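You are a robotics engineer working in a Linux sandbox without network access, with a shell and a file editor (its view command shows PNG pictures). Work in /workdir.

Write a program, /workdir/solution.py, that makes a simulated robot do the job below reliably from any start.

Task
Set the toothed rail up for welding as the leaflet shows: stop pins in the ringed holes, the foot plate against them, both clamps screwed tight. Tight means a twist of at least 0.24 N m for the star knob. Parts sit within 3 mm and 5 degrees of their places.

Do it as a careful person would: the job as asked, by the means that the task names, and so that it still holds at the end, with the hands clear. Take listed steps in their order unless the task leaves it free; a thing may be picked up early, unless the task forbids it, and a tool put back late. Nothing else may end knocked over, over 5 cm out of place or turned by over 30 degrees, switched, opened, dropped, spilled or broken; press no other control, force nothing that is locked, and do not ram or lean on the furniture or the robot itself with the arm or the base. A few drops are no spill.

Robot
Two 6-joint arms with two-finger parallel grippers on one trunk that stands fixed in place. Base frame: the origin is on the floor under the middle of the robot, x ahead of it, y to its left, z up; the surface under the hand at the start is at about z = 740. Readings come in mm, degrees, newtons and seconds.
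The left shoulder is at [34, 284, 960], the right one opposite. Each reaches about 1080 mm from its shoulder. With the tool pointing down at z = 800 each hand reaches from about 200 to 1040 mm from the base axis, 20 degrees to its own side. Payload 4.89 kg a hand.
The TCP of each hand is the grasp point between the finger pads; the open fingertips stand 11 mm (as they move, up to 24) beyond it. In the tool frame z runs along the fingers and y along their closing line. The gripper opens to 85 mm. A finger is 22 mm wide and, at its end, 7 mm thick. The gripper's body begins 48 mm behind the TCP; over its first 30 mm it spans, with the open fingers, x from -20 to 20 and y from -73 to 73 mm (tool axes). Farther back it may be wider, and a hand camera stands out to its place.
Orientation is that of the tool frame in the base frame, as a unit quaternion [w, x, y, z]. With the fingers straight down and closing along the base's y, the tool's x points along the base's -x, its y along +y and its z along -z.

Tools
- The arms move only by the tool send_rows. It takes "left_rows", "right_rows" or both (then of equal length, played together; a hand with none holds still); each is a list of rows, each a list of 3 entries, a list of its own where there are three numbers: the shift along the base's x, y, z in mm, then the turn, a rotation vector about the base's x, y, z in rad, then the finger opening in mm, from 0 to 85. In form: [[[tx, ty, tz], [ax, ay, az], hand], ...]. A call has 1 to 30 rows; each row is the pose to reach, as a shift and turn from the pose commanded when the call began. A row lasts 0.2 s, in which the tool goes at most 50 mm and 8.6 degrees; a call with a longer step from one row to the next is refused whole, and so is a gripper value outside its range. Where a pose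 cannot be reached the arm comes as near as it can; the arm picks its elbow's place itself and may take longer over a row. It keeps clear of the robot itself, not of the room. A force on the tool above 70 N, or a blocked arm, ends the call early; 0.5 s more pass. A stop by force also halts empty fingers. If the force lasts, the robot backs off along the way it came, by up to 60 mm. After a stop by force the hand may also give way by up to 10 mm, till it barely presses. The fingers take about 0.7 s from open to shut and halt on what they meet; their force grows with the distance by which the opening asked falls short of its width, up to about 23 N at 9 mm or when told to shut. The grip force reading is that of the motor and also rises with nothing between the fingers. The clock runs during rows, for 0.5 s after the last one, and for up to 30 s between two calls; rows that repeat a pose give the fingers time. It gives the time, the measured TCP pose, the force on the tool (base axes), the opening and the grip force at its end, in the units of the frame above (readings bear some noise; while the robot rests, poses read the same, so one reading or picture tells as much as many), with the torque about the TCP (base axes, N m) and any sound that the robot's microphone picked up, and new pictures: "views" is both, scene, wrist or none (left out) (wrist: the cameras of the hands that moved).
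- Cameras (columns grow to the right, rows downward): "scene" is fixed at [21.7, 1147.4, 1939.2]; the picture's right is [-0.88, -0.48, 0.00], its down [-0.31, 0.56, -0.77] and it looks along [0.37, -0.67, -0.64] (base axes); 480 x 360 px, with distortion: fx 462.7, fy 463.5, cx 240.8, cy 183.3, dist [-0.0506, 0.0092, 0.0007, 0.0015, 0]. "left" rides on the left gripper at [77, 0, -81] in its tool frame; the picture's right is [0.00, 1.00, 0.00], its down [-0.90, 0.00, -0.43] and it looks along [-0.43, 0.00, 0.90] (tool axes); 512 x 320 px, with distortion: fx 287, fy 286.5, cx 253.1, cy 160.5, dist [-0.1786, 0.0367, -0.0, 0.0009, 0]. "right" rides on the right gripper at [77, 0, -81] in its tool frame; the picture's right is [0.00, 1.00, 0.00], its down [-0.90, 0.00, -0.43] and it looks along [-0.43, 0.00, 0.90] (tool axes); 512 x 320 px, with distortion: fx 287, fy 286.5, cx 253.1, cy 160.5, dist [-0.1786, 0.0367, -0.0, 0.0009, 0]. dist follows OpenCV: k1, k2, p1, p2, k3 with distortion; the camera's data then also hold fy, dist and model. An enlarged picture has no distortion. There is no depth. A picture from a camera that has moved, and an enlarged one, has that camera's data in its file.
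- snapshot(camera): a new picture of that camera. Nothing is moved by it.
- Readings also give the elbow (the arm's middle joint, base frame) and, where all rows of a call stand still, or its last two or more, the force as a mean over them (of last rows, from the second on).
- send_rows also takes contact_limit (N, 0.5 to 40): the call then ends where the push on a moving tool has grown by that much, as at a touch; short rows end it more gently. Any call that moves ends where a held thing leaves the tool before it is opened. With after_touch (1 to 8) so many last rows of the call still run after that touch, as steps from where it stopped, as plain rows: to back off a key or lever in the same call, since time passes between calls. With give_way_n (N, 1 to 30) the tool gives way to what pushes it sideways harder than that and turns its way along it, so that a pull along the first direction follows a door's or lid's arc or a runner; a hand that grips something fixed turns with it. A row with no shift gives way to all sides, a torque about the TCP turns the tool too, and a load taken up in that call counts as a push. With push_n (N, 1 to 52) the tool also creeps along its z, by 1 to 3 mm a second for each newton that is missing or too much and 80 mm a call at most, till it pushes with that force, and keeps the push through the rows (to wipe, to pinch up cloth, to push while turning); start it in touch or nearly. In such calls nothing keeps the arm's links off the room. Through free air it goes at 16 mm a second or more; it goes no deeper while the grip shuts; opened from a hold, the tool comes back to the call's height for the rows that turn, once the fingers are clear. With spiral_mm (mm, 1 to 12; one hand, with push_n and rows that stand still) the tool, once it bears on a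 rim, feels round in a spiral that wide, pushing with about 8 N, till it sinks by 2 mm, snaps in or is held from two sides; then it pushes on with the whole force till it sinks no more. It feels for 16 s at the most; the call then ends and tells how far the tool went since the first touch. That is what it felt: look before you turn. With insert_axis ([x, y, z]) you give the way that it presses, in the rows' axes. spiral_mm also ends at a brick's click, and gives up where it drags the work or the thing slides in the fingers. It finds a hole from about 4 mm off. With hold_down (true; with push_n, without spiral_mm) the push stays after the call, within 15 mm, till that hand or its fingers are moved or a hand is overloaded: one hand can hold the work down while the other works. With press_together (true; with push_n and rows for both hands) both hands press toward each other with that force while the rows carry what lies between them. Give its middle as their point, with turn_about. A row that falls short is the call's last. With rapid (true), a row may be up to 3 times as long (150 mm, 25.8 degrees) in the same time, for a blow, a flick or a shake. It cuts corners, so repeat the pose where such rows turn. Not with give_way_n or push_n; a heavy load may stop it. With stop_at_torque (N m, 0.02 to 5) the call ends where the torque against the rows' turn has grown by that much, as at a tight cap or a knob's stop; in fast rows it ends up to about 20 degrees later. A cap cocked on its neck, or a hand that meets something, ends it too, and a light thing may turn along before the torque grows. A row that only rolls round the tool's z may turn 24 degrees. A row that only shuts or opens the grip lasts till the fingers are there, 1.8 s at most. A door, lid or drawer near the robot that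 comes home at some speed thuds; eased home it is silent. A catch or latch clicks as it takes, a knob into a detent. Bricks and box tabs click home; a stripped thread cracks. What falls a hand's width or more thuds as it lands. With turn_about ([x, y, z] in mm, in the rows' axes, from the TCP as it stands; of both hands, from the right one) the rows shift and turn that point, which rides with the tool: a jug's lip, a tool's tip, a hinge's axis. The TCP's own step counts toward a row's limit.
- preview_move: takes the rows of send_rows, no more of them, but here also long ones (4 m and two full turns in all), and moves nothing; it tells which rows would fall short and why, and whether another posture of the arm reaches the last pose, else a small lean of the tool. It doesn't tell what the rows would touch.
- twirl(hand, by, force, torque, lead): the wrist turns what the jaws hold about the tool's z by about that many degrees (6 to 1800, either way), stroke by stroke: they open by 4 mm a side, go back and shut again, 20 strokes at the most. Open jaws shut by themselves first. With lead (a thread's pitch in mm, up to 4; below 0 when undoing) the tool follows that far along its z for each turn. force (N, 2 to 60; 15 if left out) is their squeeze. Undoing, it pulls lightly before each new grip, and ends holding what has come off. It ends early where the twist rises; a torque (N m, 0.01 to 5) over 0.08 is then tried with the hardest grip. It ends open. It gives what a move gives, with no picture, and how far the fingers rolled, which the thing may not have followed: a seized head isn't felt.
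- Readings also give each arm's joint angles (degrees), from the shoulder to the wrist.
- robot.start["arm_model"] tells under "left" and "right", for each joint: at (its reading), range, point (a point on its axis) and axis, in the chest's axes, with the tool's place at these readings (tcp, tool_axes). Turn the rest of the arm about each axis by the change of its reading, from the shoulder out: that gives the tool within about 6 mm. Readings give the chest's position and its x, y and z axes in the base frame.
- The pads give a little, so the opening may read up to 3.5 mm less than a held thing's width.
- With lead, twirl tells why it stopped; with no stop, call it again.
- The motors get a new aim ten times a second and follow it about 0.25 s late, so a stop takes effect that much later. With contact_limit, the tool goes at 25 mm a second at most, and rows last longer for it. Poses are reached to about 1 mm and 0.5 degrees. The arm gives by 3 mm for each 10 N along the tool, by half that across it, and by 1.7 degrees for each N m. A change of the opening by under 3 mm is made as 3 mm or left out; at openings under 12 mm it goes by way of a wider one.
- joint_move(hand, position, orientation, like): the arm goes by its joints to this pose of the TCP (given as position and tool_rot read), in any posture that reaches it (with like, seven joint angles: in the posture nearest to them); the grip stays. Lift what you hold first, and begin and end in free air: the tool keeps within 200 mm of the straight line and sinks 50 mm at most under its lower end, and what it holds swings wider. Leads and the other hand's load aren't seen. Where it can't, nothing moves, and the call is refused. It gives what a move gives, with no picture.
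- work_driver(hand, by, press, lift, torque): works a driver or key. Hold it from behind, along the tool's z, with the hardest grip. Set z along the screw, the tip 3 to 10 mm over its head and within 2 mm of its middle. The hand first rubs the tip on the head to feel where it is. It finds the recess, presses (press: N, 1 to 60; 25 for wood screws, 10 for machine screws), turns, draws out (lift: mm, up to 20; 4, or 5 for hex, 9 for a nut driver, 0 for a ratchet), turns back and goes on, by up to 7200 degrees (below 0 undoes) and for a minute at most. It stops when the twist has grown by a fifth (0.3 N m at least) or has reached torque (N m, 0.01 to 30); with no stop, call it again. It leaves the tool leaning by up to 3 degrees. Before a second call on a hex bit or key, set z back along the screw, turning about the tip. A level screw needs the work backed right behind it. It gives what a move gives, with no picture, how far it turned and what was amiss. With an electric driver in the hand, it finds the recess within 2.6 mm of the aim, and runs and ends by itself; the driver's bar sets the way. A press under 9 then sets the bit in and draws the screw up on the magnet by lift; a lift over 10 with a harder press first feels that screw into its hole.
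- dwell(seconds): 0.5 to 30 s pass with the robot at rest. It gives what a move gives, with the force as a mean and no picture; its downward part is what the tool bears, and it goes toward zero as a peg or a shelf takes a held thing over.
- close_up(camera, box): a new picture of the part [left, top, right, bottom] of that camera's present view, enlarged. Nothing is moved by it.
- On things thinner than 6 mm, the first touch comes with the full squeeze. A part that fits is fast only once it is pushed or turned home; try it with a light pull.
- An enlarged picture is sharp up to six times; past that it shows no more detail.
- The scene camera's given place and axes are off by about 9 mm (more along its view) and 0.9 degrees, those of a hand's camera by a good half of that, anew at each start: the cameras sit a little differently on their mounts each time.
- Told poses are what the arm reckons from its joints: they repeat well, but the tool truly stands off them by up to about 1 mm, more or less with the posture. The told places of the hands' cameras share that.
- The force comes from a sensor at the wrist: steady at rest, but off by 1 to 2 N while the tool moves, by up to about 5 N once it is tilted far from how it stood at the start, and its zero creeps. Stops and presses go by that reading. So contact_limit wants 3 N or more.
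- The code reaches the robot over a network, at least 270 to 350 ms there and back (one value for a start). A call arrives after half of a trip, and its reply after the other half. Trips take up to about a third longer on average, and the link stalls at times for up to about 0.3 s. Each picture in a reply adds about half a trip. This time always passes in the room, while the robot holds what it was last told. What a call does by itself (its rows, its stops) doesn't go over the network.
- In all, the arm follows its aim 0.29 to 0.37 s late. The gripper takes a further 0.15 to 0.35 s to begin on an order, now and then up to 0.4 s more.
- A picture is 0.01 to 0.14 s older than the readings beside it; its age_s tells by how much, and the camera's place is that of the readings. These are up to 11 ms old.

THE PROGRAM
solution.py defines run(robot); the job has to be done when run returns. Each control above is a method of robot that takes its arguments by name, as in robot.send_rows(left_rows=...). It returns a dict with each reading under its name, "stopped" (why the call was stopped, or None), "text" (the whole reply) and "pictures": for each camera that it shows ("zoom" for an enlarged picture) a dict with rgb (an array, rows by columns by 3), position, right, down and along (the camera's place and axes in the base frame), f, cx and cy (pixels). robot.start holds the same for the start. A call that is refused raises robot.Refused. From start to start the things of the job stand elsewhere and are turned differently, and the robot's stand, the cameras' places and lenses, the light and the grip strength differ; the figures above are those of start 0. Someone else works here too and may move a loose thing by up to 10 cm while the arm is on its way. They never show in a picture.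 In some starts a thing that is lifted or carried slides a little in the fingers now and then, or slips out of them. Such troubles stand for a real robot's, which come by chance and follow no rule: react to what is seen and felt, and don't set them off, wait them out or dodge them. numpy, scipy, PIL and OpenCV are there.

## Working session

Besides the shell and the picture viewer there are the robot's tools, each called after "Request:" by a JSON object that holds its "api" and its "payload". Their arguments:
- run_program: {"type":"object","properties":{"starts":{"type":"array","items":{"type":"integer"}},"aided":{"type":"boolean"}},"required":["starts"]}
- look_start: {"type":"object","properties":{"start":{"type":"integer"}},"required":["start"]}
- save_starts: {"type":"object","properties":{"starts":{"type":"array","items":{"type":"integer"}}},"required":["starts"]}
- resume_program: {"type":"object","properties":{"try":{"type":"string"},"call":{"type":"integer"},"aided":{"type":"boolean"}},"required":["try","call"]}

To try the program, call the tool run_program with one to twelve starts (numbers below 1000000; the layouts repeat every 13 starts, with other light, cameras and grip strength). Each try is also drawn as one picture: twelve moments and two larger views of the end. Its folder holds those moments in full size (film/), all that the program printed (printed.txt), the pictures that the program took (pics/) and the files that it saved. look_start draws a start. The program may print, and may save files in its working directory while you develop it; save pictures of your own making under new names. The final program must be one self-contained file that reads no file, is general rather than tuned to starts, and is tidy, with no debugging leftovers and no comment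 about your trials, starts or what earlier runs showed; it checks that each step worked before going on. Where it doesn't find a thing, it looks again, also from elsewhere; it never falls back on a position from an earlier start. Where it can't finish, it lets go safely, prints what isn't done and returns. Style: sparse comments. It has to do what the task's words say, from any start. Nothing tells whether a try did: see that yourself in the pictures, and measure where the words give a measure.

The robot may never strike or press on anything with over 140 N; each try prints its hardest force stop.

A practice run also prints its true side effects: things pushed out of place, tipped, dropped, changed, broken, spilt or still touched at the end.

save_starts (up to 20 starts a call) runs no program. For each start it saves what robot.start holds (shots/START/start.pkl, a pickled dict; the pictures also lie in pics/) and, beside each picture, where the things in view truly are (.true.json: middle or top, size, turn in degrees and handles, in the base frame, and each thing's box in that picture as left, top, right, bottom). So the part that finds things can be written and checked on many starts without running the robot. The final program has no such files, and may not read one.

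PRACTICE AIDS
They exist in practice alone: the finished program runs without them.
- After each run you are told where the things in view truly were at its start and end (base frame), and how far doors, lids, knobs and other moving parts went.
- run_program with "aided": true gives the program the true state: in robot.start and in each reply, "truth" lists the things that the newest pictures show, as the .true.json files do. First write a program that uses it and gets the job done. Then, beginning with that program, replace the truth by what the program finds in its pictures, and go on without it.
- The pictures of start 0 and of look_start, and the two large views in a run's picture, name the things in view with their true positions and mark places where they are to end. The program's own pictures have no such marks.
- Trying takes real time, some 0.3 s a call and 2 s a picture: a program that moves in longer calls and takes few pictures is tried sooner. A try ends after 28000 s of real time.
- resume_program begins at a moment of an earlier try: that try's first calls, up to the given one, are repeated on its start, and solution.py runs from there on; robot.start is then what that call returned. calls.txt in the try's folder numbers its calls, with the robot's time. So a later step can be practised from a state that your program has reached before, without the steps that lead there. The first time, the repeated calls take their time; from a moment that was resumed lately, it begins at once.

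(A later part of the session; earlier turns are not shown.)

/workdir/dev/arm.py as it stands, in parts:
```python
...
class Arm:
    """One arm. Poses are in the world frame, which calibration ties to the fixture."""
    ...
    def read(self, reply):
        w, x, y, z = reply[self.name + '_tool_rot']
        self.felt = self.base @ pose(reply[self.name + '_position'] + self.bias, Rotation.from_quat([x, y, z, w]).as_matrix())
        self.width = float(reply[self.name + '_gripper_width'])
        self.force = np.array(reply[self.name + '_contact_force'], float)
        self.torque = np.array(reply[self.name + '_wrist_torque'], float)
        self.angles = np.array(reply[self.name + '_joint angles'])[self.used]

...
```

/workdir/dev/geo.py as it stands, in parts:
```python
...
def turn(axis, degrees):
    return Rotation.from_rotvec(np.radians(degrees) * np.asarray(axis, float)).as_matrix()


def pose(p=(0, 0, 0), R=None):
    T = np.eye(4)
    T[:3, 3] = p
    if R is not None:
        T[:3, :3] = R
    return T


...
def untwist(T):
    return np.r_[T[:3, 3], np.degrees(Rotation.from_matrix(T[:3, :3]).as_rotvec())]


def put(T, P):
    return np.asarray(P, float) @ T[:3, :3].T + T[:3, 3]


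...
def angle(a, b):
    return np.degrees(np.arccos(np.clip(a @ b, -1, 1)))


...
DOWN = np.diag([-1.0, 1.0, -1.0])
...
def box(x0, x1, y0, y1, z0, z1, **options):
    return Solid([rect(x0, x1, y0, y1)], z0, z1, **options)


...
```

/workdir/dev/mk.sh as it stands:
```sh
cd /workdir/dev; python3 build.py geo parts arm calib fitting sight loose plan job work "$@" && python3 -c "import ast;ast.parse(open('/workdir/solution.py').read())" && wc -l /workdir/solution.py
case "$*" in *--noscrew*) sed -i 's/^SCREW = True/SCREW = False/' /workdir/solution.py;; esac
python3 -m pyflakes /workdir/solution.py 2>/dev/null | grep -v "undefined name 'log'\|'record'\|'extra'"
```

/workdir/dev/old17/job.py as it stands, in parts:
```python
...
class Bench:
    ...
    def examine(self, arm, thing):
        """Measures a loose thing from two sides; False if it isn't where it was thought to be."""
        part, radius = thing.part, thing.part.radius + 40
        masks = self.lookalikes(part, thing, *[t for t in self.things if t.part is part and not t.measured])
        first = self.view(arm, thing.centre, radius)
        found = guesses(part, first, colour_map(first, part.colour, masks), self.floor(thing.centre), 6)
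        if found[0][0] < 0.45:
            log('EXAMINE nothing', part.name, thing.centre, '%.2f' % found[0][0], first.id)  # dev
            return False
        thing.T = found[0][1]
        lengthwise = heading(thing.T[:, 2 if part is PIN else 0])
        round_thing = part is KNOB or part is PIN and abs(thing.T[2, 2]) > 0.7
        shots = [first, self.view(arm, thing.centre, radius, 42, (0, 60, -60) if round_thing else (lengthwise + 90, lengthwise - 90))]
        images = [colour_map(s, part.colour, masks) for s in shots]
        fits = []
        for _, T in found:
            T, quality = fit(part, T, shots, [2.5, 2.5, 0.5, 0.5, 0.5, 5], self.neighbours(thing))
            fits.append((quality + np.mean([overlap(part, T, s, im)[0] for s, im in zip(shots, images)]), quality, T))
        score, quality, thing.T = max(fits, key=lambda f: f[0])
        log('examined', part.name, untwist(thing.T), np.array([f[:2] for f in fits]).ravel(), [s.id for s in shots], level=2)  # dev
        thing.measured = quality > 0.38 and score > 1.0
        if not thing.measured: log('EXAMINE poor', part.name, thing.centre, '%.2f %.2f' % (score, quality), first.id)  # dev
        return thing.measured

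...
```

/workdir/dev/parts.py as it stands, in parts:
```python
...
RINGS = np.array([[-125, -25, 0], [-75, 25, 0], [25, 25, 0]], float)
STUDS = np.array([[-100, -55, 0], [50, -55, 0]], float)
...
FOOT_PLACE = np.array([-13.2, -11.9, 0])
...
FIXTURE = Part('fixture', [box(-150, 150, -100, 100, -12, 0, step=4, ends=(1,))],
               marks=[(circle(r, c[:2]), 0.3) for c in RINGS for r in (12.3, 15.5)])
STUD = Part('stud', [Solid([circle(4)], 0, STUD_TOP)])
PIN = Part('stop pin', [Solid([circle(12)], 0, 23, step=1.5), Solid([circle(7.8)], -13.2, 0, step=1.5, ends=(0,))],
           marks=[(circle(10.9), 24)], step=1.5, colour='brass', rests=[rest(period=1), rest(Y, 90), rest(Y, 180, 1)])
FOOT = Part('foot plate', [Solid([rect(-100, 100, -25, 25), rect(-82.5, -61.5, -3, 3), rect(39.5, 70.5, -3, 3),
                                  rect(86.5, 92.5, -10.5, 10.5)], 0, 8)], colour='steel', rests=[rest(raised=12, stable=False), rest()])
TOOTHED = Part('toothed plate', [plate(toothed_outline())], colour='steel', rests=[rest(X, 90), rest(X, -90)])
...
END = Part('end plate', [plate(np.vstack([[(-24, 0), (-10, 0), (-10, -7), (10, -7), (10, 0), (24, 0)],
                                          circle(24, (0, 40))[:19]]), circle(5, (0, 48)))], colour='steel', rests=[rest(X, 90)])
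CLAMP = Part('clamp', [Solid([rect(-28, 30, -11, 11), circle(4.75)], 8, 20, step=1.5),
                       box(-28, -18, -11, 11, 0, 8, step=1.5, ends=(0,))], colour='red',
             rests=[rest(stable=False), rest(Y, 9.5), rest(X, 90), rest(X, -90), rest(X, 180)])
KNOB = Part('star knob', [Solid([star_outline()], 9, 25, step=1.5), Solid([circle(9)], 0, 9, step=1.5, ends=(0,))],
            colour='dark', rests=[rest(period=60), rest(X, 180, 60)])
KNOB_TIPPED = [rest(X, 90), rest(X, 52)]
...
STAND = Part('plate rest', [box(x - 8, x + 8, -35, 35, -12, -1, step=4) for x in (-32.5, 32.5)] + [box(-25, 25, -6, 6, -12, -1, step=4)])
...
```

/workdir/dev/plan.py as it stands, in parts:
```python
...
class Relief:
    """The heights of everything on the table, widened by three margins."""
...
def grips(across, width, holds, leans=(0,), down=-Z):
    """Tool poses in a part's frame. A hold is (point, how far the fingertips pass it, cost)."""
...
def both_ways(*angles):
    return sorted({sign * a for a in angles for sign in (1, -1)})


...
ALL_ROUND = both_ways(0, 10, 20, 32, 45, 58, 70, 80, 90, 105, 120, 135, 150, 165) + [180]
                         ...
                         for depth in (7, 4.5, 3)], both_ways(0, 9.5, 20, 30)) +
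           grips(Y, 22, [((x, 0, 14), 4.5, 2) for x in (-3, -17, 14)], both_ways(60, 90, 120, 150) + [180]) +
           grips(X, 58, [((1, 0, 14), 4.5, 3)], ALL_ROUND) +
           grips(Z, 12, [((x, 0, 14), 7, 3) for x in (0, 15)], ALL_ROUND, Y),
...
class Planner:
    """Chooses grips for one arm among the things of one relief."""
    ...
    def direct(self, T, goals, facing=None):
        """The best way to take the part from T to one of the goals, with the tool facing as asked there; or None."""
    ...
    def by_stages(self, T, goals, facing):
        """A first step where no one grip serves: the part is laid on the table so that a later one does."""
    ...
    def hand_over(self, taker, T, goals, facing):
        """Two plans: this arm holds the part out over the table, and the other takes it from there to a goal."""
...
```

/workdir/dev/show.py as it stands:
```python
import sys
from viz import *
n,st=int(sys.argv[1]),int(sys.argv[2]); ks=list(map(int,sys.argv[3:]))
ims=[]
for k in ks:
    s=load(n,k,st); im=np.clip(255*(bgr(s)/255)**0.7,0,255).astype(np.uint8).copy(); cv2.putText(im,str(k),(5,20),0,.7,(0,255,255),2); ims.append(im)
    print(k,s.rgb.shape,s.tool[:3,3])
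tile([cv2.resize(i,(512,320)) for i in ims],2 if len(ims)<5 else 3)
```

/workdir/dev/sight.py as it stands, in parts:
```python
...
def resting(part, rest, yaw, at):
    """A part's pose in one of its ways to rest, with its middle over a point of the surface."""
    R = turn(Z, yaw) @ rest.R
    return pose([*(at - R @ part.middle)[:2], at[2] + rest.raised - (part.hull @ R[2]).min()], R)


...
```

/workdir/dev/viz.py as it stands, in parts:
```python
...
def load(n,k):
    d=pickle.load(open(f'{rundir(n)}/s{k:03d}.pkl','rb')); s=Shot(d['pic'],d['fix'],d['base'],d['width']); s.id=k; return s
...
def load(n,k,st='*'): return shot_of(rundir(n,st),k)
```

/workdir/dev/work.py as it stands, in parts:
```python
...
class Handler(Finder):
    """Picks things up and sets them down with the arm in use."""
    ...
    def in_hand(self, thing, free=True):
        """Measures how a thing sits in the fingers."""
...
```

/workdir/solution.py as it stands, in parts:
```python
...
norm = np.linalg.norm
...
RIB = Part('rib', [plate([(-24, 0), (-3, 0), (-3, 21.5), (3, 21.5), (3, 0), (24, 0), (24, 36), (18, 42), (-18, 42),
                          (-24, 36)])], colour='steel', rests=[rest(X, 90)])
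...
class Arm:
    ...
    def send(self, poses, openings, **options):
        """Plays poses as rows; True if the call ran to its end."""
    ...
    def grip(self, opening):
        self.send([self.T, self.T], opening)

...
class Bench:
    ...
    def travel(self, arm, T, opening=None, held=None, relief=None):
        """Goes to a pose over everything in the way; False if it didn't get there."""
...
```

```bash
        """After a miss: sets the thing down if it is still held, and takes the hand away."""
        with contextlib.suppress(Miss):
            if self.holds(thing) and not self.seat(thing, place, 18, 6 if thing.part in PLATES else 1):
                self.active.shift(-100 * Z, pace=4, contact_limit=4)
        self.let_go(thing, max(opening, self.active.width))
        self.lose(thing)

    def choose(self, thing, goals, facing):
        """A plan for each hand that is to hold the thing on its way to a goal, or to a better place to take it from."""
        relief, arm = self.relief(thing), self.arm_for(thing.part, thing.centre)
        planners = [Planner(a, thing.part, relief) for a in (arm, self.other(arm))]
        for planner in planners:
            plan = planner.direct(thing.T, goals, facing) or planner.by_stages(thing.T, goals, facing)
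            if plan:
                return [plan]
        for giver, taker in (planners, planners[::-1]):
            plans = giver.hand_over(taker, thing.T, goals, facing)
            if plans:
                return plans
        self.lose(thing)
        raise Miss('there is no way to take it as it lies')

    def bring(self, part, goals, depth, then=None, facing=None):
        """One try at bringing a loose part to one of the goals. Gives the thing if it got there."""
        thing = self.find(part, goals[0])
        thing.goal = next((goal for goal in goals if sits(part, thing.T, goal)), None)
        if thing.goal is not None:
            log('ALREADY there', part.name)  # dev
            return thing
        plans, origin = self.choose(thing, goals, facing), thing.T
        plan, final = plans[0], any(plans[-1].goal is goal for goal in goals)
        for p in plans: log('plan', part.name, final, p.arm.name, '%.1f' % p.cost, untwist(p.grip.G), p.grip.width, p[4:], level=2 if p.cost < 2 and final else 1)  # dev
        self.use(plan.arm)
        try:
            self.take(thing, plan)
            plan.arm.shift(30 * Z, pace=10)
            self.in_hand(thing)
            if plans[1:]:
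                self.hand_over(thing, *plans)
                plan = plans[1]
                origin = resting(part, rest(), heading(plan.goal[:, 0]), self.floor(thing.centre))
            if not final:
                self.seat(thing, plan.goal, 3, 1)
            elif not self.seat(thing, plan.goal, depth, 12):
                raise Miss('it does not go in')
            elif then:
                then(thing)
        except Miss as e:  # dev
            log('  LOST', e, thing.centre.round(), 'from', put(origin, part.middle).round(), self.active.look().id)  # dev
            self.put_back(thing, origin, plan.open_to_take)  # dev
            raise  # dev
        except Exception:
            self.put_back(thing, origin, plan.open_to_take)
            raise
        self.let_go(thing, plan.open_to_leave)
        if not final:
            thing.T, thing.measured = plan.goal, False
            return None
        thing.T = thing.goal = plan.goal
        if part is not KNOB:
            self.confirm(thing)
        return thing

    def measure(self, thing):
        """Measures a thing that has been placed; False if it isn't seen there."""
        part, others = thing.part, self.neighbours(thing)
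        for azimuths, spread in (((45, -45), 1), ((100, -100), 3)):
            shots = [self.view(thing.centre, part.radius + 10, 30, [a]) for a in azimuths]
            T, quality = fit(part, thing.T, shots, spread * np.array([2, 2, 1, 1, 1, 1.5]), others, thing.T)
            log('checked', part.name, untwist(inv(thing.goal) @ T), 'q %.2f' % quality, [s.id for s in shots], level=2 if quality > 0.5 else 1)  # dev
            if quality > 0.4:
                level = levelled(T, thing.goal[2, 3])
                rests_flat = norm(put(level, part.hull) - put(T, part.hull), axis=1).max() < 1.5
                thing.T = fit(part, level, shots, [1, 1, 0.05, 0.05, 0.05, 1], others)[0] if rests_flat else T
                return True
        return False

    def confirm(self, thing):
        """Makes sure that a placed thing sits at its goal; if not, it counts as lost and its step is done again."""
        if not (self.measure(thing) and sits(thing.part, thing.T, thing.goal)):
            self.lose(thing)
            raise Miss(f'the {thing.part.name} is not in its place')


class Job(Handler):
    """The leaflet's steps. Each makes one try; it gives the thing that it placed, or whether it worked."""
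    STROKE = 60

    def placed(self, part, near=None):
        found = [t for t in self.things if t.part is part and t.goal is not None]
        return min(found, key=lambda t: 0 if near is None else norm(t.centre - put(self.F, near)), default=None)

    def on_foot(self, thing):
        return levelled(thing.T, self.F[2, 3] + 8)

    def set_pin(self, ring):
        return self.bring(PIN, [self.F @ pose(ring, turn(Z, a)) for a in range(0, 360, 15)], 14)

    def set_foot(self):
        if self.missing(TOOTHED):
            self.read_holder()
        return self.bring(FOOT, [self.F @ pose(FOOT_PLACE + (1.2, -1.2, 0))], 25, self.push_home)

    def push_home(self, thing):
        """Slides the foot plate, held itself or by the toothed plate, against the pins."""
        arm, R = self.active, self.F[:3, :3]
        gap = R.T @ (put(self.F, FOOT_PLACE) - (arm.T @ inv(thing.G))[:3, 3])
        arm.shift(0.5 * Z)
        for axis, toward in ((0, -1), (1, 1)):
            arm.shift(R[:, axis] * (gap[axis] + 2.2 * toward), pace=1, contact_limit=12)
        log('pushed', gap, arm.force, level=2)  # dev

    def gap(self):
        """The widest gap between the foot plate and a pin."""
        foot = self.placed(FOOT)
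        if not self.measure(foot):
            self.lose(foot)
            raise Miss('the foot plate is not in its place')
        P = put(inv(self.on_foot(foot)), put(self.F, RINGS))
        log('gap', np.array([-P[0, 0] - 100, P[1, 1] - 25, P[2, 1] - 25]) - 12, untwist(inv(self.F) @ foot.T), level=2)  # dev
        return max(-P[0, 0] - 100, P[1, 1] - 25, P[2, 1] - 25) - 12

    def close_gap(self):
        """Makes sure that the foot plate touches all three pins."""
        arm, handle = self.use(self.left), self.placed(TOOTHED) or self.placed(FOOT)
        for allowed in (0.6, 0.9, 1.5):
            if self.gap() < allowed:
                return True
            log('GAP')  # dev
            self.measure(handle)
            plan = Planner(arm, handle.part, self.relief(handle)).direct(handle.T, [handle.T])
            if plan:
                try:
                    self.take(handle, plan)
                    self.push_home(handle)
                finally:
                    self.let_go(handle, plan.open_to_take)
        raise Miss('the foot plate stands off the pins')

    def set_toothed(self):
        self.close_gap()
        return self.bring(TOOTHED, [self.on_foot(self.placed(FOOT))], 7)

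    def set_end(self):
        self.close_gap()
        return self.bring(END, [self.on_foot(self.placed(FOOT)) @ pose((89.5, 0, 0), turn(Z, a)) for a in (90, -90)], 44)

    def set_rib(self, x):
        self.use(self.left)
        toothed = self.placed(TOOTHED)
        self.confirm(toothed)
        return self.bring(RIB, [self.on_foot(toothed) @ pose((x, 0, 0), turn(Z, a)) for a in (90, -90)], 54)

    def set_clamp(self, stud):
        return self.bring(CLAMP, [self.F @ pose(stud, turn(Z, 90))], 22)

    def check_rail(self):
        self.close_gap()
        for thing in [t for t in self.things if t.part in PLATES]:
            self.confirm(thing)
        return True

    def over_stud(self, stud, yaw):
        return pose(put(self.F, stud) + (33 + tip(35)) * Z, turn(Z, yaw) @ DOWN)

    def freest_stroke(self, stud):
        """The tool's yaw at which a stroke round a stud begins, so that the open fingers keep clearest of the work."""
        relief = self.relief(*[t for t in self.things if t.part in (KNOB, STUD)])
        yaws = np.arange(-120, 121, 5)
        crowded = [(relief.gaps(put(self.over_stud(stud, a), hand_points(44))) < 0.7) @ np.array([100, 3, 1]) for a in yaws]
        n = self.STROKE // 5
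        costs = np.convolve(crowded, np.ones(n + 1), 'valid') + np.abs(yaws[n:] - self.STROKE / 2) / 100
        log('stroke', yaws[n + np.argmin(costs)], costs.min(), level=2)  # dev
        return yaws[n + np.argmin(costs)]

    def roll(self, degrees, step, **options):
        """Turns the shut hand clockwise, as seen from above."""
        angles = np.linspace(0, degrees, int(np.ceil(degrees / step)) + 1)[1:]
        self.active.send([self.active.T @ pose(R=turn(Z, a)) for a in angles], 0, **options)

    def swept(self, yaw):
        return wrap(yaw - heading((self.active.T[:3, :3] @ DOWN)[:, 0]))

    def regrip(self, back):
        """Opens, turns back and takes the knob anew."""
        arm = self.active
        poses = [arm.T @ pose(R=turn(Z, a)) for a in np.linspace(0, -back, int(abs(back) / 21) + 2)]
        arm.send(poses + poses[-1:], [44] * len(poses) + [0])
        if not 31 < arm.width < 41:
            raise Miss('the knob came off its stud')

    def tighten(self, yaw, idle, torque, steps):
        """Turns on in small steps till the twist stays over `torque`."""
        twists = [0, 0]
        for _ in range(steps):
            if self.swept(yaw) > self.STROKE + 3:
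                self.regrip(self.STROKE)
            self.roll(2 if twists[-1] > torque - 0.06 else 4, 4)
            twists.append(self.active.torque[2] - idle)
            if np.median(twists[-3:]) > torque:
                log('twists', np.array(twists[2:]), self.active.width, level=2)  # dev
                return True
        log('NOT TIGHT', np.array(twists[2:]))  # dev
        return False

    def set_knob(self, stud):
        def start_thread(_):
            self.active.shift(-Z)
            self.roll(self.STROKE, 8)

        clamp = self.placed(CLAMP, stud)
        if KNOB not in self.lost or norm((self.lost[KNOB].centre - clamp.centre)[:2]) > 40:
            self.confirm(clamp)
        yaw = self.freest_stroke(stud)
        goals = [pose(put(self.F, stud) + 28.3 * Z, turn(Z, yaw + a)) for a in range(0, 360, 60)]
        return self.bring(KNOB, goals, 2, start_thread, turn(Z, yaw) @ DOWN)

    def screw(self, stud):
        """Screws a knob down stroke by stroke, and then tight."""
        if not SCREW: return True  # dev
        arm, knob, yaw = self.use(self.right), self.placed(KNOB, stud), self.freest_stroke(stud)
        try:
            if not (self.travel(arm, pose(30 * Z) @ self.over_stud(stud, yaw), 47)
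                    and arm.move(self.over_stud(stud, yaw), pace=4, contact_limit=6)):
                raise Miss('the fingers did not get round the knob')
            idle = arm.torque[2]
            for strokes in range(60):
                self.regrip(self.swept(yaw))
                self.roll(self.STROKE, 12, stop_at_torque=0.1)
                log('stroke', strokes, self.swept(yaw), arm.torque[2] - idle, arm.force, arm.width, level=2)  # dev
                if (arm.stop or arm.torque[2] - idle > 0.16) and self.tighten(yaw, idle, 0.38, 20):
                    self.regrip(8)
                    if self.tighten(yaw, idle, 0.3, 8):
                        log('tight after', strokes, '%.2f' % (arm.torque[2] - idle))  # dev
                        return True
            raise Miss('the thread does not take')
        except Miss:
            self.lose(knob)
            raise
        finally:
            self.let_go(knob, 44)

    def steps(self):
        steps = {'finding the fixture and the parts': (self.set_up,)}
        steps.update({f'stop pin {k + 1}': (self.set_pin, ring) for k, ring in enumerate(RINGS)})
        steps.update({'foot plate': (self.set_foot,), 'toothed plate': (self.set_toothed,), 'end plate': (self.set_end,),
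                      'rib 1': (self.set_rib, -47), 'rib 2': (self.set_rib, 23), 'foot plate against the pins': (self.close_gap,)})
        steps.update({f'clamp {k + 1}': (self.set_clamp, stud) for k, stud in enumerate(STUDS)})
        steps['checking the rail'] = (self.check_rail,)
        for k, stud in enumerate(STUDS):
            steps.update({f'star knob {k + 1}': (self.set_knob, stud), f'tightening knob {k + 1}': (self.screw, stud)})
        return steps


def run(robot):
    job = Job(robot)
    steps, results, tries = job.steps(), {}, collections.Counter()

    def undone():
        return [name for name in steps if results.get(name) is not True and results.get(name) not in job.things]

    try:
        while undone():
            name = undone()[0]
            tries[name] += 1
            if tries[name] > 8:
                raise GiveUp(f'{name} went wrong again and again')
            try:
                results[name] = steps[name][0](*steps[name][1:])
            except (Miss, robot.Refused) as trouble:
                print(f'{name}: {trouble}; trying again.')
    except GiveUp as trouble:
        print(f'Stopped: {trouble}. Not done: {", ".join(undone())}.')
    job.park(job.active)
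E
sed -i 's/t.G, t.placed, t.measured/t.G, t.goal is not None, t.measured/' devhead.py
sed -i 's/(FIXTURE,STUD,/(FIXTURE,STAND,STUD,/' dv.py
sh mk.sh --noscrew; awk 'length>135' /workdir/solution.py | grep -v "# dev" | head
```

```text
1870 /workdir/solution.py
    _pk.dump(dict(pic=pic, fix=arm.fix, base=arm.base, width=arm.width, table=arm.table, things=[(t.part.name, t.T, t.G, t.goal is not None, t.measured) for t in _J[0].things] if _J else None, truth=_T[0]), open('s%03d.pkl' % _N[0], 'wb'))
    return {k: v for k, v in reply.items() if not k.startswith(('left', 'right', 'chest', 'clock')) and k not in ('stopped', 'text', 'pictures', 'truth')}
                                  rect(86.5, 92.5, -10.5, 10.5)], 0, 8)], colour='steel', rests=[rest(raised=12, stable=False), rest()])
STAND = Part('plate rest', [box(x - 8, x + 8, -35, 35, -12, -1, step=4) for x in (-32.5, 32.5)] + [box(-25, 25, -6, 6, -12, -1, step=4)])
           for g in grips(turn(Z, a) @ Y, width, [((0, 0, 17), 7, cost), ((0, 0, 17), 3, cost + 1), ((0, 0, 17), -1, cost + 3)], ALL_ROUND)],
        masks = self.lookalikes(part, thing, *[t for t in self.things if t.part in (part, STAND) and (t.part is STAND or not t.measured)])
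```

```bash
cd /workdir/dev; python3 show.py 17 34 52 53 56 50; cat > d2.py <<'E'
from work import *  # dev
_VICTIMS = eval("VICTIMS")
_carry = Handler.carry
_rng = [None]
def _drop_carry(self, thing, T):
    arm = self.active
    if _rng[0] is None:
        _rng[0] = np.random.default_rng(int(arm.wide.rgb.sum()) % 100000)
    rng = _rng[0]
    p = _VICTIMS.get(thing.part, 0)
    if rng.random() < p:
        _VICTIMS[thing.part] = 0
        play = arm.play
        def cut(poses, opening=None, **o):
            if len(poses) < 6 or norm(poses[-1][:2, 3] - poses[0][:2, 3]) < 30:
                return play(poses, opening, **o)
            k = rng.integers(0, len(poses))
            poses = poses[:k + 3][:30]
            arm.send(poses, ([0] * k + [thing.width + 8] * 3)[:len(poses)])
            return False
        arm.play = cut
        self.travel(arm, T @ thing.G, held=thing)
        arm.play = play
        arm.grip(thing.width + 8)
        arm.grip(0)
        print('DROP', thing.part.name)
        self.in_hand(thing)
    return _carry(self, thing, T)
Handler.carry = _drop_carry
E
cat > mkd.sh <<'E'
# usage: mkd.sh '{RIB: 1}' [--noscrew]
cd /workdir/dev; sh mk.sh $2; grep -v "^from work" d2.py | sed "s/eval(\"VICTIMS\")/$1/" >> /workdir/solution.py
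E
```

```text
52 (320, 512, 3) [680.74 293.68 936.21]
53 (320, 512, 3) [536.77 293.67 902.05]
56 (320, 512, 3) [629.44 294.57 804.23]
50 (320, 512, 3) [830.66 336.74 955.  ]
```

View /tmp/a.png

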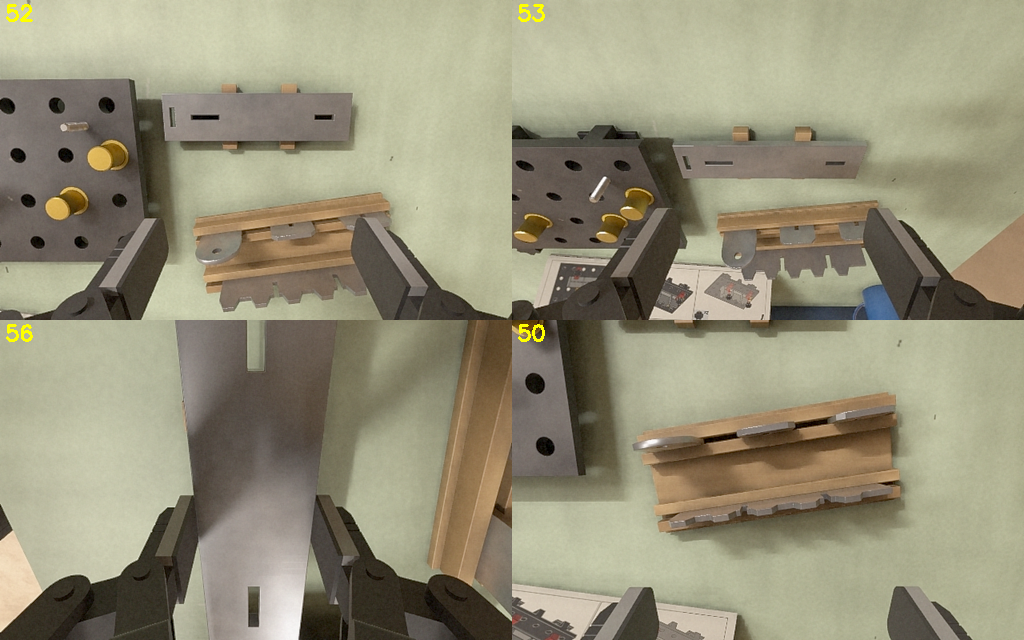

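```bash
cd /workdir/dev; python3 - <<'E'
def sub(f,a,b,n=1):
    s=open(f).read(); assert a in s,(f,a); open(f,'w').write(s.replace(a,b,n))
sub('parts.py',"for x in (-32.5, 32.5)] + [box(-25, 25, -6, 6, -12, -1, step=4)])","for x in (-32.5, 32.5)] +\n             [box(-25, 25, -6, 6, -12, -1, step=4)], colour='wood')")
sub('job.py',"if t.part in (part, STAND) and (t.part is STAND or not t.measured)])","if t.part is part and not t.measured])")
E
sh mkd.sh '{RIB: 0.5, END: 0.6, TOOTHED: 0.5}' --noscrew
cat > t12.py <<'E'
from dv import *
from plan import *
import time
# offline check of the hand-over planner
class R: pass
r=R(); r.start=pickle.load(open(sorted(glob.glob('/workdir/shots/*/start.pkl'))[0],'rb'))
from arm import Arm
L,Rr=Arm(r,'left'),Arm(r,'right')
F=pose((690,0,776.6),turn(Z,-90))
foot=F@pose(FOOT_PLACE)
base=[(FIXTURE,F)]+[(STUD,F@pose(s)) for s in STUDS]+[(PIN,F@pose(s)) for s in RINGS]+[(FOOT,foot)]
tooth=foot@pose(8*Z)
cases=[(TOOTHED,[tooth],base,None),(END,[tooth@pose((89.5,0,0),turn(Z,a)) for a in (90,-90)],base+[(TOOTHED,tooth)],None),
(RIB,[tooth@pose((23,0,0),turn(Z,a)) for a in (90,-90)],base+[(TOOTHED,tooth)],None),
(CLAMP,[F@pose(STUDS[0],turn(Z,90))],base+[(TOOTHED,tooth)],None),
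(KNOB,[pose(put(F,STUDS[0])+28.3*Z,turn(Z,a)) for a in range(0,360,60)],base+[(TOOTHED,tooth),(CLAMP,F@pose(STUDS[0],turn(Z,90)))],DOWN)]
for part,goals,things,facing in cases:
    rel=Relief(things,740)
    for rs in part.rests+(KNOB_TIPPED if part is KNOB else []):
        for yaw in (10,100):
            T=resting(part,rs,yaw,np.array([640,300,740.]))
            t=time.time()
            a,b=Planner(L,part,rel),Planner(Rr,part,rel)
            p=a.direct(T,goals,facing); how='direct'
            if not p: p=a.by_stages(T,goals,facing); how='stage'
            P=[p]
            if not p: P=a.hand_over(b,T,goals,facing); how='hand'
            print(part.name,'%.0f'%angle(rs.R[2],Z),yaw,how,'%.1fs'%(time.time()-t),P and [('%.1f'%p.cost,untwist(p.grip.G).round(),p.grip.width) for p in P])
E
ls /workdir/shots | head -3; python3 t12.py
```

```text
1871 /workdir/solution.py
0
1
10
toothed plate 90 10 hand 0.3s [('7.2', array([   5.,   19.,   27.,   -0., -127.,  127.]), 54), ('7.2', array([-30.,   0.,  44.,   0., 160.,   0.]), 5)]
toothed plate 90 100 hand 0.4s [('7.3', array([ 5., 19., 27., 90., -0., -0.]), 54), ('7.3', array([-30.,   0.,  44.,   0., 160.,   0.]), 5)]
toothed plate 90 10 hand 0.3s [('7.2', array([  5., -19.,  27.,   0., 127., 127.]), 54), ('7.2', array([-30.,   0.,  44.,   0., 160.,   0.]), 5)]
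toothed plate 90 100 hand 0.4s [('7.3', array([  5., -19.,  27., -90.,  -0.,  -0.]), 54), ('7.3', array([-30.,   0.,  44.,   0., 160.,   0.]), 5)]
end plate 90 10 hand 0.3s [('3.7', array([   0.,   14.,   28.,   -0., -127.,  127.]), 71), ('3.7', array([   0.,    0.,   42.,  127., -127.,    0.]), 48)]
end plate 90 100 hand 0.3s [('3.9', array([ 0., 14., 28., 90., -0., -0.]), 71), ('3.9', array([   0.,    0.,   42.,  127., -127.,    0.]), 48)]
rib 90 10 hand 0.2s [('3.7', array([   0.,   21.,   21.,   -0., -127.,  127.]), 42), ('3.7', array([   0.,    0.,   42.,  127., -127.,    0.]), 48)]
rib 90 100 hand 0.2s [('3.9', array([ 0., 21., 21., 90., -0., -0.]), 42), ('3.9', array([   0.,    0.,   42.,  127., -127.,    0.]), 48)]
clamp 0 10 direct 0.0s [('0.4', array([ -3.,   0.,  31.,   0., 180.,   0.]), 22)]
clamp 0 100 direct 0.0s [('0.6', array([ -3.,   0.,  31.,   0., 180.,   0.]), 22)]
clamp 9 10 direct 0.0s [('0.5', array([ -3.,   0.,  31.,   0., 180.,   0.]), 22)]
clamp 9 100 direct 0.0s [('0.7', array([ -3.,   0.,  31.,   0., 180.,   0.]), 22)]
clamp 90 10 hand 0.8s [('4.3', array([  1.,  15.,  17.,  77.,  77., -64.]), 58), ('4.3', array([ -3.,   0.,  31.,   0., 180.,   0.]), 22)]
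clamp 90 100 hand 0.8s [('4.2', array([  1.,  15.,  17.,  77.,  77., -64.]), 58), ('4.2', array([ -3.,   0.,  31.,   0., 180.,   0.]), 22)]
clamp 90 10 hand 0.8s [('4.3', array([  1., -15.,  17., -77., -77., -64.]), 58), ('4.3', array([ -3.,   0.,  31.,   0., 180.,   0.]), 22)]
clamp 90 100 hand 0.9s [('4.2', array([  1., -15.,  17., -77., -77., -64.]), 58), ('4.2', array([ -3.,   0.,  31.,   0., 180.,   0.]), 22)]
clamp 180 10 hand 0.8s None
clamp 180 100 hand 0.8s None
star knob 0 10 direct 0.0s [('0.0', array([  0.,   0.,  33.,   0., 180.,   0.]), 35)]
star knob 0 100 direct 0.0s [('0.0', array([  0.,   0.,  33., 156.,  90.,   0.]), 35)]
star knob 180 10 hand 0.7s [('8.1', array([ -15.,   -8.,    0.,  -58.,  -16., -140.]), 39.6), ('8.1', array([  0.,   0.,  33.,  90., 156.,   0.]), 35)]
star knob 180 100 hand 0.7s [('8.1', array([  0.,  17.,   0.,  35.,  35., -85.]), 39.6), ('8.1', array([  0.,   0.,  33.,   0., 180.,   0.]), 35)]
star knob 90 10 stage 0.0s [('5.7', array([  0.,  11.,  28., 101., 101., -42.]), 39.6)]
star knob 90 100 stage 0.0s [('5.6', array([  0.,  11.,  28., 101., 101., -42.]), 39.6)]
star knob 52 10 direct 0.0s [('7.5', array([  0.,   0.,  41.,  90., 156.,   0.]), 35)]
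star knob 52 100 direct 0.0s [('6.0', array([  0.,   0.,  41., 156.,  90.,   0.]), 35)]
```

```bash
cd /workdir/dev; python3 - <<'E'
def sub(f,a,b,n=1):
    s=open(f).read(); assert a in s,(f,a); open(f,'w').write(s.replace(a,b,n))
sub('plan.py',"""grips(Y, 22, [((x, 0, 14), 4.5, 2) for x in (-3, -17, 14)], both_ways(60, 90, 120, 150) + [180]) +
           grips(X, 58, [((1, 0, 14), 4.5, 3)], ALL_ROUND) +""","""grips(Y, 22, [((x, 0, 14), depth, 4 - depth / 4) for x in (-3, -14, 10) for depth in (4.5, -4)],
                 both_ways(45, 70, 90, 110, 135, 160) + [180]) +
           grips(X, 58, [((1, 0, 14), depth, 4 - depth / 4) for depth in (4.5, -0.5, -4)], ALL_ROUND) +""")
sub('plan.py',"""           for g in grips(turn(Z, a) @ Y, width, [((0, 0, 17), 7, cost), ((0, 0, 17), 3, cost + 1), ((0, 0, 17), -1, cost + 3)], ALL_ROUND)],""",
"""           for depth, more in ((7, 0), (3, 1), (-1, 3))
           for g in grips(turn(Z, a) @ Y, width, [((0, 0, 17), depth, cost + more)], ALL_ROUND)],""")
E
python3 t12.py | grep clamp; sh mkd.sh '{RIB: 0.5, END: 0.6, TOOTHED: 0.5}' --noscrew
```

```text
clamp 0 10 direct 0.0s [('0.4', array([ -3.,   0.,  31.,   0., 180.,   0.]), 22)]
clamp 0 100 direct 0.0s [('0.6', array([ -3.,   0.,  31.,   0., 180.,   0.]), 22)]
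clamp 9 10 direct 0.0s [('0.5', array([ -6.,   0.,  31.,   0., 170.,   0.]), 22)]
clamp 9 100 direct 0.0s [('0.7', array([ -6.,   0.,  31.,   0., 170.,   0.]), 22)]
clamp 90 10 stage 0.8s [('3.0', array([  1.,  15.,  14.,  69.,  69., -69.]), 58)]
clamp 90 100 stage 0.7s [('10.0', array([  1.,  13.,  34., 109., 109., -31.]), 58)]
clamp 90 10 stage 0.7s [('10.2', array([   1.,  -13.,   34., -109.,  109.,   31.]), 58)]
clamp 90 100 stage 0.9s [('3.0', array([  1., -15.,  14., -69., -69., -69.]), 58)]
clamp 180 10 stage 0.9s [('9.3', array([  1., -10.,  -3., -24., -24., -88.]), 58)]
clamp 180 100 stage 0.9s [('9.2', array([  1., -10.,  -3., -24., -24., -88.]), 58)]
1873 /workdir/solution.py
```

Request:
{"api": "run_program", "payload": {"starts": [53,54,55,56], "aided": true}}

```text
start 53: the program ran to its end; ended at 786 s after 441 calls; force stops 0; side effects: none; picture: runs/019_start53/film.png
truly, at the start (base frame, mm): stop pin middle [760.0, -160.0, 759.0], turned 12.0 degrees; stop pin middle [795.0, -245.0, 759.0], turned 11.0 degrees; stop pin middle [505.0, -311.0, 759.0], turned -101.0 degrees; slotted foot plate middle [483.0, 370.0, 756.0], turned -101.0 degrees; toothed plate middle [680.0, 350.0, 776.0], turned -68.0 degrees; notched rib middle [591.0, 400.0, 767.0], turned -68.0 degrees; notched rib middle [621.0, 324.0, 767.0], turned -68.0 degrees; round-topped end plate middle [652.0, 248.0, 781.0], turned -68.0 degrees; strap clamp middle [615.0, -188.0, 750.0], turned -96.0 degrees; strap clamp middle [509.0, -192.0, 747.0], turned -179.0 degrees; star knob middle [420.0, -233.0, 752.0], turned 131.0 degrees; star knob middle [600.0, -343.0, 752.0], turned 130.0 degrees; batten middle [632.0, -220.0, 744.0], turned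 -96.0 degrees; pin block middle [688.0, -270.0, 751.0], turned -90.0 degrees; plate holder middle [651.0, 336.0, 751.0], turned -68.0 degrees; plate rest middle [483.0, 372.0, 746.0], turned -101.0 degrees
truly, at the end (base frame, mm): stop pin middle [568.0, 145.0, 782.0], turned 15.0 degrees; stop pin middle [618.0, 95.0, 782.0], turned 12.0 degrees; stop pin middle [618.0, -5.0, 782.0], turned -101.0 degrees; slotted foot plate middle [581.0, 34.0, 781.0], turned -90.0 degrees; toothed plate middle [581.0, 40.0, 808.0], turned -90.0 degrees; notched rib middle [591.0, 400.0, 767.0], turned -68.0 degrees; notched rib middle [621.0, 324.0, 767.0], turned -68.0 degrees; round-topped end plate middle [611.0, -110.0, 779.0], turned -158.0 degrees; strap clamp middle [615.0, -188.0, 750.0], turned -96.0 degrees; strap clamp middle [509.0, -192.0, 747.0], turned -179.0 degrees; star knob middle [420.0, -233.0, 752.0], turned 131.0 degrees; star knob middle [600.0, -343.0, 752.0], turned 130.0 degrees; plate rest middle [483.0, 372.0, 746.0], turned -101.0 degrees; plate holder middle [651.0, 336.0, 751.0], turned -68.0 degrees; pin block middle [688.0, -270.0, 751.0], turned -90.0 degrees; batten middle [632.0, -220.0, 744.0], turned -96.0 degrees
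DROP end plate
  LOST it slipped out of the fingers [581. -57. 894.] from [651. 248. 781.] 74
end plate: it slipped out of the fingers; trying again.
  search end plate [581. -57. 894.] [77, 78, 79, 80] [[581.0, -57.0, 813.0], [605.0, -108.0, 786.0], [521.0, -190.0, 750.0], [432.0, -238.0, 762.0]]
  found 1.00 [ 610.3 -110.1  779.1] tilt 90
end plate: there is no way to take it as it lies; trying again.
  search end plate [ 610. -110.  779.] [87, 88, 89, 90] [[606.0, -110.0, 786.0]]
  found 0.98 [ 610.5 -110.3  779.1] tilt 90
end plate: there is no way to take it as it lies; trying again.
  search end plate [ 611. -110.  779.] [97, 98, 99, 100] [[606.0, -110.0, 786.0]]
  found 1.01 [ 610.2 -110.3  779.1] tilt 90
end plate: there is no way to take it as it lies; trying again.
  search end plate [ 610. -110.  779.] [107, 108, 109, 110] [[606.0, -110.0, 786.0]]
  found 0.95 [ 610.2 -110.4  779.1] tilt 90
end plate: there is no way to take it as it lies; trying again.
  search end plate [ 610. -110.  779.] [117, 118, 119, 120] [[606.0, -110.0, 786.0]]
  found 1.00 [ 610.3 -110.3  779.1] tilt 90
end plate: there is no way to take it as it lies; trying again.
  search end plate [ 610. -110.  779.] [127, 128, 129, 130] [[606.0, -110.0, 786.0]]
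  found 0.99 [ 610.3 -110.2  779.1] tilt 90
end plate: there is no way to take it as it lies; trying again.
  search end plate [ 610. -110.  779.] [137, 138, 139, 140] [[606.0, -110.0, 786.0]]
  found 1.02 [ 610.3 -110.3  779.1] tilt 90
end plate: there is no way to take it as it lies; trying again.
Stopped: end plate went wrong again and again. Not done: end plate, rib 1, rib 2, foot plate against the pins, clamp 1, clamp 2, checking the rail, star knob 1, tightening knob 1, star knob 2, tightening knob 2.

start 54: the program ran to its end; ended at 1130 s after 601 calls; force stops 0; side effects: none; picture: runs/019_start54/film.png
truly, at the start (base frame, mm): stop pin middle [735.0, -172.0, 759.0], turned 45.0 degrees; stop pin middle [895.0, -279.0, 759.0], turned -129.0 degrees; stop pin middle [663.0, -385.0, 759.0], turned -77.0 degrees; slotted foot plate middle [540.0, 311.0, 756.0], turned -101.0 degrees; toothed plate middle [740.0, 377.0, 776.0], turned -84.0 degrees; notched rib middle [667.0, 450.0, 767.0], turned -84.0 degrees; notched rib middle [676.0, 368.0, 767.0], turned -84.0 degrees; round-topped end plate middle [685.0, 287.0, 781.0], turned -84.0 degrees; strap clamp middle [590.0, -164.0, 747.0], turned 17.0 degrees; strap clamp middle [557.0, -260.0, 747.0], turned 109.0 degrees; star knob middle [953.0, -332.0, 752.0], turned 153.0 degrees; star knob middle [588.0, -394.0, 752.0], turned 1.0 degrees; plate holder middle [708.0, 372.0, 751.0], turned -84.0 degrees; plate rest middle [540.0, 313.0, 746.0], turned -101.0 degrees; batten middle [690.0, -235.0, 744.0], turned -90.0 degrees; pin block middle [788.0, -270.0, 751.0], turned -90.0 degrees
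truly, at the end (base frame, mm): stop pin middle [668.0, 145.0, 782.0], turned 94.0 degrees; stop pin middle [718.0, 95.0, 782.0], turned -128.0 degrees; stop pin middle [718.0, -5.0, 782.0], turned -78.0 degrees; slotted foot plate middle [682.0, 33.0, 781.0], turned -90.0 degrees; toothed plate middle [682.0, 40.0, 808.0], turned -90.0 degrees; notched rib middle [667.0, 450.0, 767.0], turned -84.0 degrees; notched rib middle [676.0, 368.0, 767.0], turned -84.0 degrees; round-topped end plate middle [737.0, -41.0, 783.0], turned -35.0 degrees; strap clamp middle [590.0, -164.0, 747.0], turned 17.0 degrees; strap clamp middle [557.0, -260.0, 747.0], turned 109.0 degrees; star knob middle [953.0, -332.0, 752.0], turned 153.0 degrees; star knob middle [588.0, -394.0, 752.0], turned 1.0 degrees; plate holder middle [708.0, 372.0, 751.0], turned -84.0 degrees; batten middle [690.0, -235.0, 744.0], turned -90.0 degrees
682.0, 40.0, 808.0], [695.0, 120.0, 814.0], [492.0, 69.0, 810.0]]
  found 0.73 [701.3 144.3 807.2] tilt 12
DROP end plate
  LOST it slipped out of the fingers [682. -56. 896.] from [686. 287. 782.] 88
end plate: it slipped out of the fingers; trying again.
  search end plate [682. -56. 896.] [91, 92, 93, 94] [[682.0, -56.0, 813.0], [734.0, -43.0, 786.0], [885.0, -171.0, 838.0], [571.0, -267.0, 758.0]]
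  found 0.89 [738.2 -40.7 783.5] tilt 94
end plate: there is no way to take it as it lies; trying again.
  search end plate [738. -41. 784.] [101, 102, 103, 104] [[889.0, -173.0, 830.0], [536.0, -39.0, 834.0], [735.0, -42.0, 786.0]]
  found 0.24 [ 894.6 -173.5  842.8] tilt 32
  found 0.03 [538.5 -81.5 830.9] tilt 67
  found 0.93 [738.2 -40.8 783.9] tilt 94
end plate: there is no way to take it as it lies; trying again.
  search end plate [738. -41. 784.] [119, 120, 121, 122] [[890.0, -174.0, 831.0], [536.0, -40.0, 834.0], [735.0, -42.0, 786.0]]
  found 0.02 [536.  -77.2 839.5] tilt 108
  found 0.94 [738.1 -40.6 783.8] tilt 94
end plate: there is no way to take it as it lies; trying again.
  search end plate [738. -41. 784.] [133, 134, 135, 136] [[892.0, -175.0, 838.0], [536.0, -39.0, 834.0], [735.0, -42.0, 786.0]]
  found 0.03 [544.3 -84.  837.6] tilt 142
  found 0.94 [738.  -40.7 784. ] tilt 94
end plate: there is no way to take it as it lies; trying again.
  search end plate [738. -41. 784.] [147, 148, 149, 150] [[891.0, -174.0, 834.0], [535.0, -39.0, 834.0], [735.0, -42.0, 786.0]]
  found 0.31 [ 910.5 -178.3  857.3] tilt 19
  found 0.05 [541.  -77.6 839.6] tilt 111
  found 0.92 [738.  -40.6 784. ] tilt 94
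end plate: there is no way to take it as it lies; trying again.
  search end plate [738. -41. 784.] [165, 166, 167, 168] [[894.0, -175.0, 838.0], [536.0, -39.0, 834.0], [735.0, -42.0, 786.0]]
  found 0.29 [ 912.1 -178.5  860.3] tilt 7
  found 0.03 [537.4 -82.1 839.7] tilt 49
  found 0.92 [738.  -40.7 784. ] tilt 94
end plate: there is no way to take it as it lies; trying again.
  search end plate [738. -41. 784.] [183, 184, 185, 186] [[888.0, -173.0, 830.0], [535.0, -38.0, 834.0], [735.0, -43.0, 786.0]]
  found 0.05 [541.7 -91.  836.9] tilt 18
  found 0.94 [738.2 -40.8 783.6] tilt 94
end plate: there is no way to take it as it lies; trying again.
Stopped: end plate went wrong again and again. Not done: end plate, rib 1, rib 2, foot plate against the pins, clamp 1, clamp 2, checking the rail, star knob 1, tightening knob 1, star knob 2, tightening knob 2.

start 55: the program ran to its end; ended at 1008 s after 586 calls; force stops 0; side effects: fu knob1 on the floor; picture: runs/019_start55/film.png
truly, at the start (base frame, mm): stop pin middle [672.0, -362.0, 759.0], turned 145.0 degrees; stop pin middle [851.0, -374.0, 759.0], turned -15.0 degrees; stop pin middle [710.0, -573.0, 759.0], turned 59.0 degrees; slotted foot plate middle [486.0, 188.0, 756.0], turned -77.0 degrees; toothed plate middle [707.0, 265.0, 776.0], turned -101.0 degrees; notched rib middle [660.0, 356.0, 767.0], turned -101.0 degrees; notched rib middle [644.0, 276.0, 767.0], turned -101.0 degrees; round-topped end plate middle [629.0, 195.0, 781.0], turned -101.0 degrees; strap clamp middle [572.0, -282.0, 750.0], turned -106.0 degrees; strap clamp middle [556.0, -340.0, 750.0], turned -106.0 degrees; star knob middle [499.0, -404.0, 752.0], turned -21.0 degrees; star knob middle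 [497.0, -206.0, 752.0], turned 160.0 degrees; batten middle [584.0, -317.0, 744.0], turned -106.0 degrees; plate holder middle [675.0, 270.0, 751.0], turned -101.0 degrees; plate rest middle [486.0, 190.0, 746.0], turned -77.0 degrees; pin block middle [738.0, -370.0, 751.0], turned -90.0 degrees
truly, at the end (base frame, mm): stop pin middle [618.0, 46.0, 782.0], turned 150.0 degrees; stop pin middle [668.0, -5.0, 782.0], turned -15.0 degrees; stop pin middle [668.0, -105.0, 782.0], turned 59.0 degrees; slotted foot plate middle [631.0, -66.0, 781.0], turned -90.0 degrees; toothed plate middle [632.0, -60.0, 808.0], turned -90.0 degrees; notched rib middle [632.0, -89.0, 806.0], turned 0.0 degrees; notched rib middle [632.0, -19.0, 806.0], turned 0.0 degrees; round-topped end plate middle [632.0, -156.0, 813.0], turned 0.0 degrees; strap clamp middle [589.0, 20.0, 787.0], turned -90.0 degrees; strap clamp middle [589.0, -130.0, 787.0], turned -90.0 degrees; star knob middle [588.0, -130.0, 817.0], turned -80.0 degrees; batten middle [585.0, -317.0, 744.0], turned -106.0 degrees; plate rest middle [486.0, 190.0, 746.0], turned -77.0 degrees; plate holder middle [675.0, 270.0, 751.0], turned -101.0 degrees; pin block middle [738.0, -370.0, 751.0], turned -90.0 degrees
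  LOST it has been moved [ 670. -362.  758.] from [ 670. -362.  758.] 25
stop pin 1: it has been moved; trying again.
  search stop pin [ 670. -362.  758.] [26, 27, 28, 29] [[660.0, -456.0, 758.0]]
  found 0.91 [ 659.7 -456.   758. ] tilt 0
DROP rib
  LOST it slipped out of the fingers [632.   3. 879.] from [643. 275. 767.] 93
rib 1: it slipped out of the fingers; trying again.
  search rib [632.   3. 879.] [96, 97, 98, 99] [[631.0, -20.0, 805.0], [687.0, 32.0, 786.0], [497.0, -210.0, 770.0], [675.0, -167.0, 789.0]]
  found 1.09 [691.3  31.5 779. ] tilt 90
plan rib True right 4.8 [  10.     20.85   21.     -0.   -127.28  127.28] 42 (54, 50)
plan rib True left 4.8 [   0.      0.     41.61  127.28 -127.28    0.  ] 48 (60, 60)
take rib off [ 0.75 -0.59  0.25 -0.06 -0.03 -0.01] q 0.85 108
  LOST it slipped out of the fingers [ 555. -340.  779.] from [ 554. -340.  749.] 139
clamp 2: it slipped out of the fingers; trying again.
  search clamp [ 555. -340.  779.] [140, 141, 142, 143] [[560.0, -338.0, 750.0]]
  found 1.04 [ 561.7 -338.3  749.9] tilt 0

start 56: the program ran to its end; ended at 1041 s after 641 calls; force stops 0; side effects: none; picture: runs/019_start56/film.png
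truly, at the start (base frame, mm): stop pin middle [745.0, -187.0, 759.0], turned 61.0 degrees; stop pin middle [737.0, -252.0, 759.0], turned 137.0 degrees; stop pin middle [585.0, -458.0, 759.0], turned 86.0 degrees; slotted foot plate middle [464.0, 259.0, 756.0], turned -93.0 degrees; toothed plate middle [662.0, 204.0, 776.0], turned -115.0 degrees; notched rib middle [638.0, 304.0, 767.0], turned -115.0 degrees; notched rib middle [604.0, 229.0, 767.0], turned -115.0 degrees; round-topped end plate middle [569.0, 155.0, 781.0], turned -115.0 degrees; strap clamp middle [586.0, -262.0, 747.0], turned -121.0 degrees; strap clamp middle [571.0, -398.0, 750.0], turned -92.0 degrees; star knob middle [499.0, -294.0, 752.0], turned 92.0 degrees; star knob middle [756.0, -403.0, 752.0], turned -8.0 degrees; batten middle [593.0, -369.0, 744.0], turned -92.0 degrees; pin block middle [688.0, -370.0, 751.0], turned -90.0 degrees; plate holder middle [633.0, 216.0, 751.0], turned -115.0 degrees; leaflet middle [916.0, -192.0, 873.0], turned -95.0 degrees
truly, at the end (base frame, mm): stop pin middle [568.0, 46.0, 782.0], turned 59.0 degrees; stop pin middle [618.0, -5.0, 782.0], turned 136.0 degrees; stop pin middle [618.0, -105.0, 782.0], turned 86.0 degrees; slotted foot plate middle [581.0, -66.0, 781.0], turned -90.0 degrees; toothed plate middle [581.0, -59.0, 808.0], turned -90.0 degrees; notched rib middle [604.0, 229.0, 767.0], turned -115.0 degrees; round-topped end plate middle [469.0, -8.0, 742.0], turned -173.0 degrees; strap clamp middle [586.0, -262.0, 747.0], turned -121.0 degrees; strap clamp middle [571.0, -398.0, 750.0], turned -92.0 degrees; star knob middle [499.0, -294.0, 752.0], turned 92.0 degrees; star knob middle [756.0, -403.0, 752.0], turned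 -8.0 degrees; batten middle [593.0, -369.0, 744.0], turned -92.0 degrees; plate rest middle [465.0, 261.0, 746.0], turned -93.0 degrees; pin block middle [688.0, -370.0, 751.0], turned -90.0 degrees; plate holder middle [633.0, 216.0, 751.0], turned -115.0 degrees
DROP end plate
  LOST it slipped out of the fingers [ 581. -157.  894.] from [569. 154. 782.] 74
end plate: it slipped out of the fingers; trying again.
GAP
  search end plate [ 581. -157.  894.] [83, 84, 85, 86] [[582.0, -156.0, 813.0], [467.0, -18.0, 750.0], [605.0, -278.0, 750.0]]
  found 0.70 [469.3  -8.3 742.5] tilt 90
end plate: there is no way to take it as it lies; trying again.
GAP
  search end plate [469.  -8. 743.] [99, 100, 101, 102] [[466.0, -9.0, 750.0], [354.0, 168.0, 746.0], [375.0, 0.0, 858.0]]
  found 0.70 [469.3  -8.4 742.5] tilt 90
end plate: there is no way to take it as it lies; trying again.
GAP
  search end plate [469.  -8. 743.] [115, 116, 117, 118] [[466.0, -9.0, 750.0], [354.0, 169.0, 746.0], [375.0, 0.0, 858.0]]
  found 0.72 [469.2  -8.2 742.5] tilt 90
end plate: there is no way to take it as it lies; trying again.
GAP
  search end plate [469.  -8. 743.] [131, 132, 133, 134] [[466.0, -9.0, 750.0], [354.0, 166.0, 746.0], [374.0, -0.0, 858.0]]
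  found 0.71 [469.2  -8.3 742.5] tilt 90
end plate: there is no way to take it as it lies; trying again.
GAP
  search end plate [469.  -8. 743.] [147, 148, 149, 150] [[466.0, -9.0, 750.0], [354.0, 169.0, 746.0], [375.0, 0.0, 858.0]]
  found 0.70 [469.3  -8.3 742.5] tilt 90
end plate: there is no way to take it as it lies; trying again.
GAP
  search end plate [469.  -8. 743.] [163, 164, 165, 166] [[466.0, -9.0, 750.0], [355.0, 170.0, 746.0], [375.0, 0.0, 858.0]]
  found 0.67 [469.3  -8.3 742.5] tilt 90
end plate: there is no way to take it as it lies; trying again.
GAP
GAP
  search end plate [469.  -8. 743.] [185, 186, 187, 188] [[466.0, -9.0, 750.0], [355.0, 171.0, 746.0], [375.0, -0.0, 858.0]]
  found 0.69 [469.1  -8.  742.5] tilt 90
end plate: there is no way to take it as it lies; trying again.
Stopped: end plate went wrong again and again. Not done: end plate, rib 1, rib 2, foot plate against the pins, clamp 1, clamp 2, checking the rail, star knob 1, tightening knob 1, star knob 2, tightening knob 2.
```

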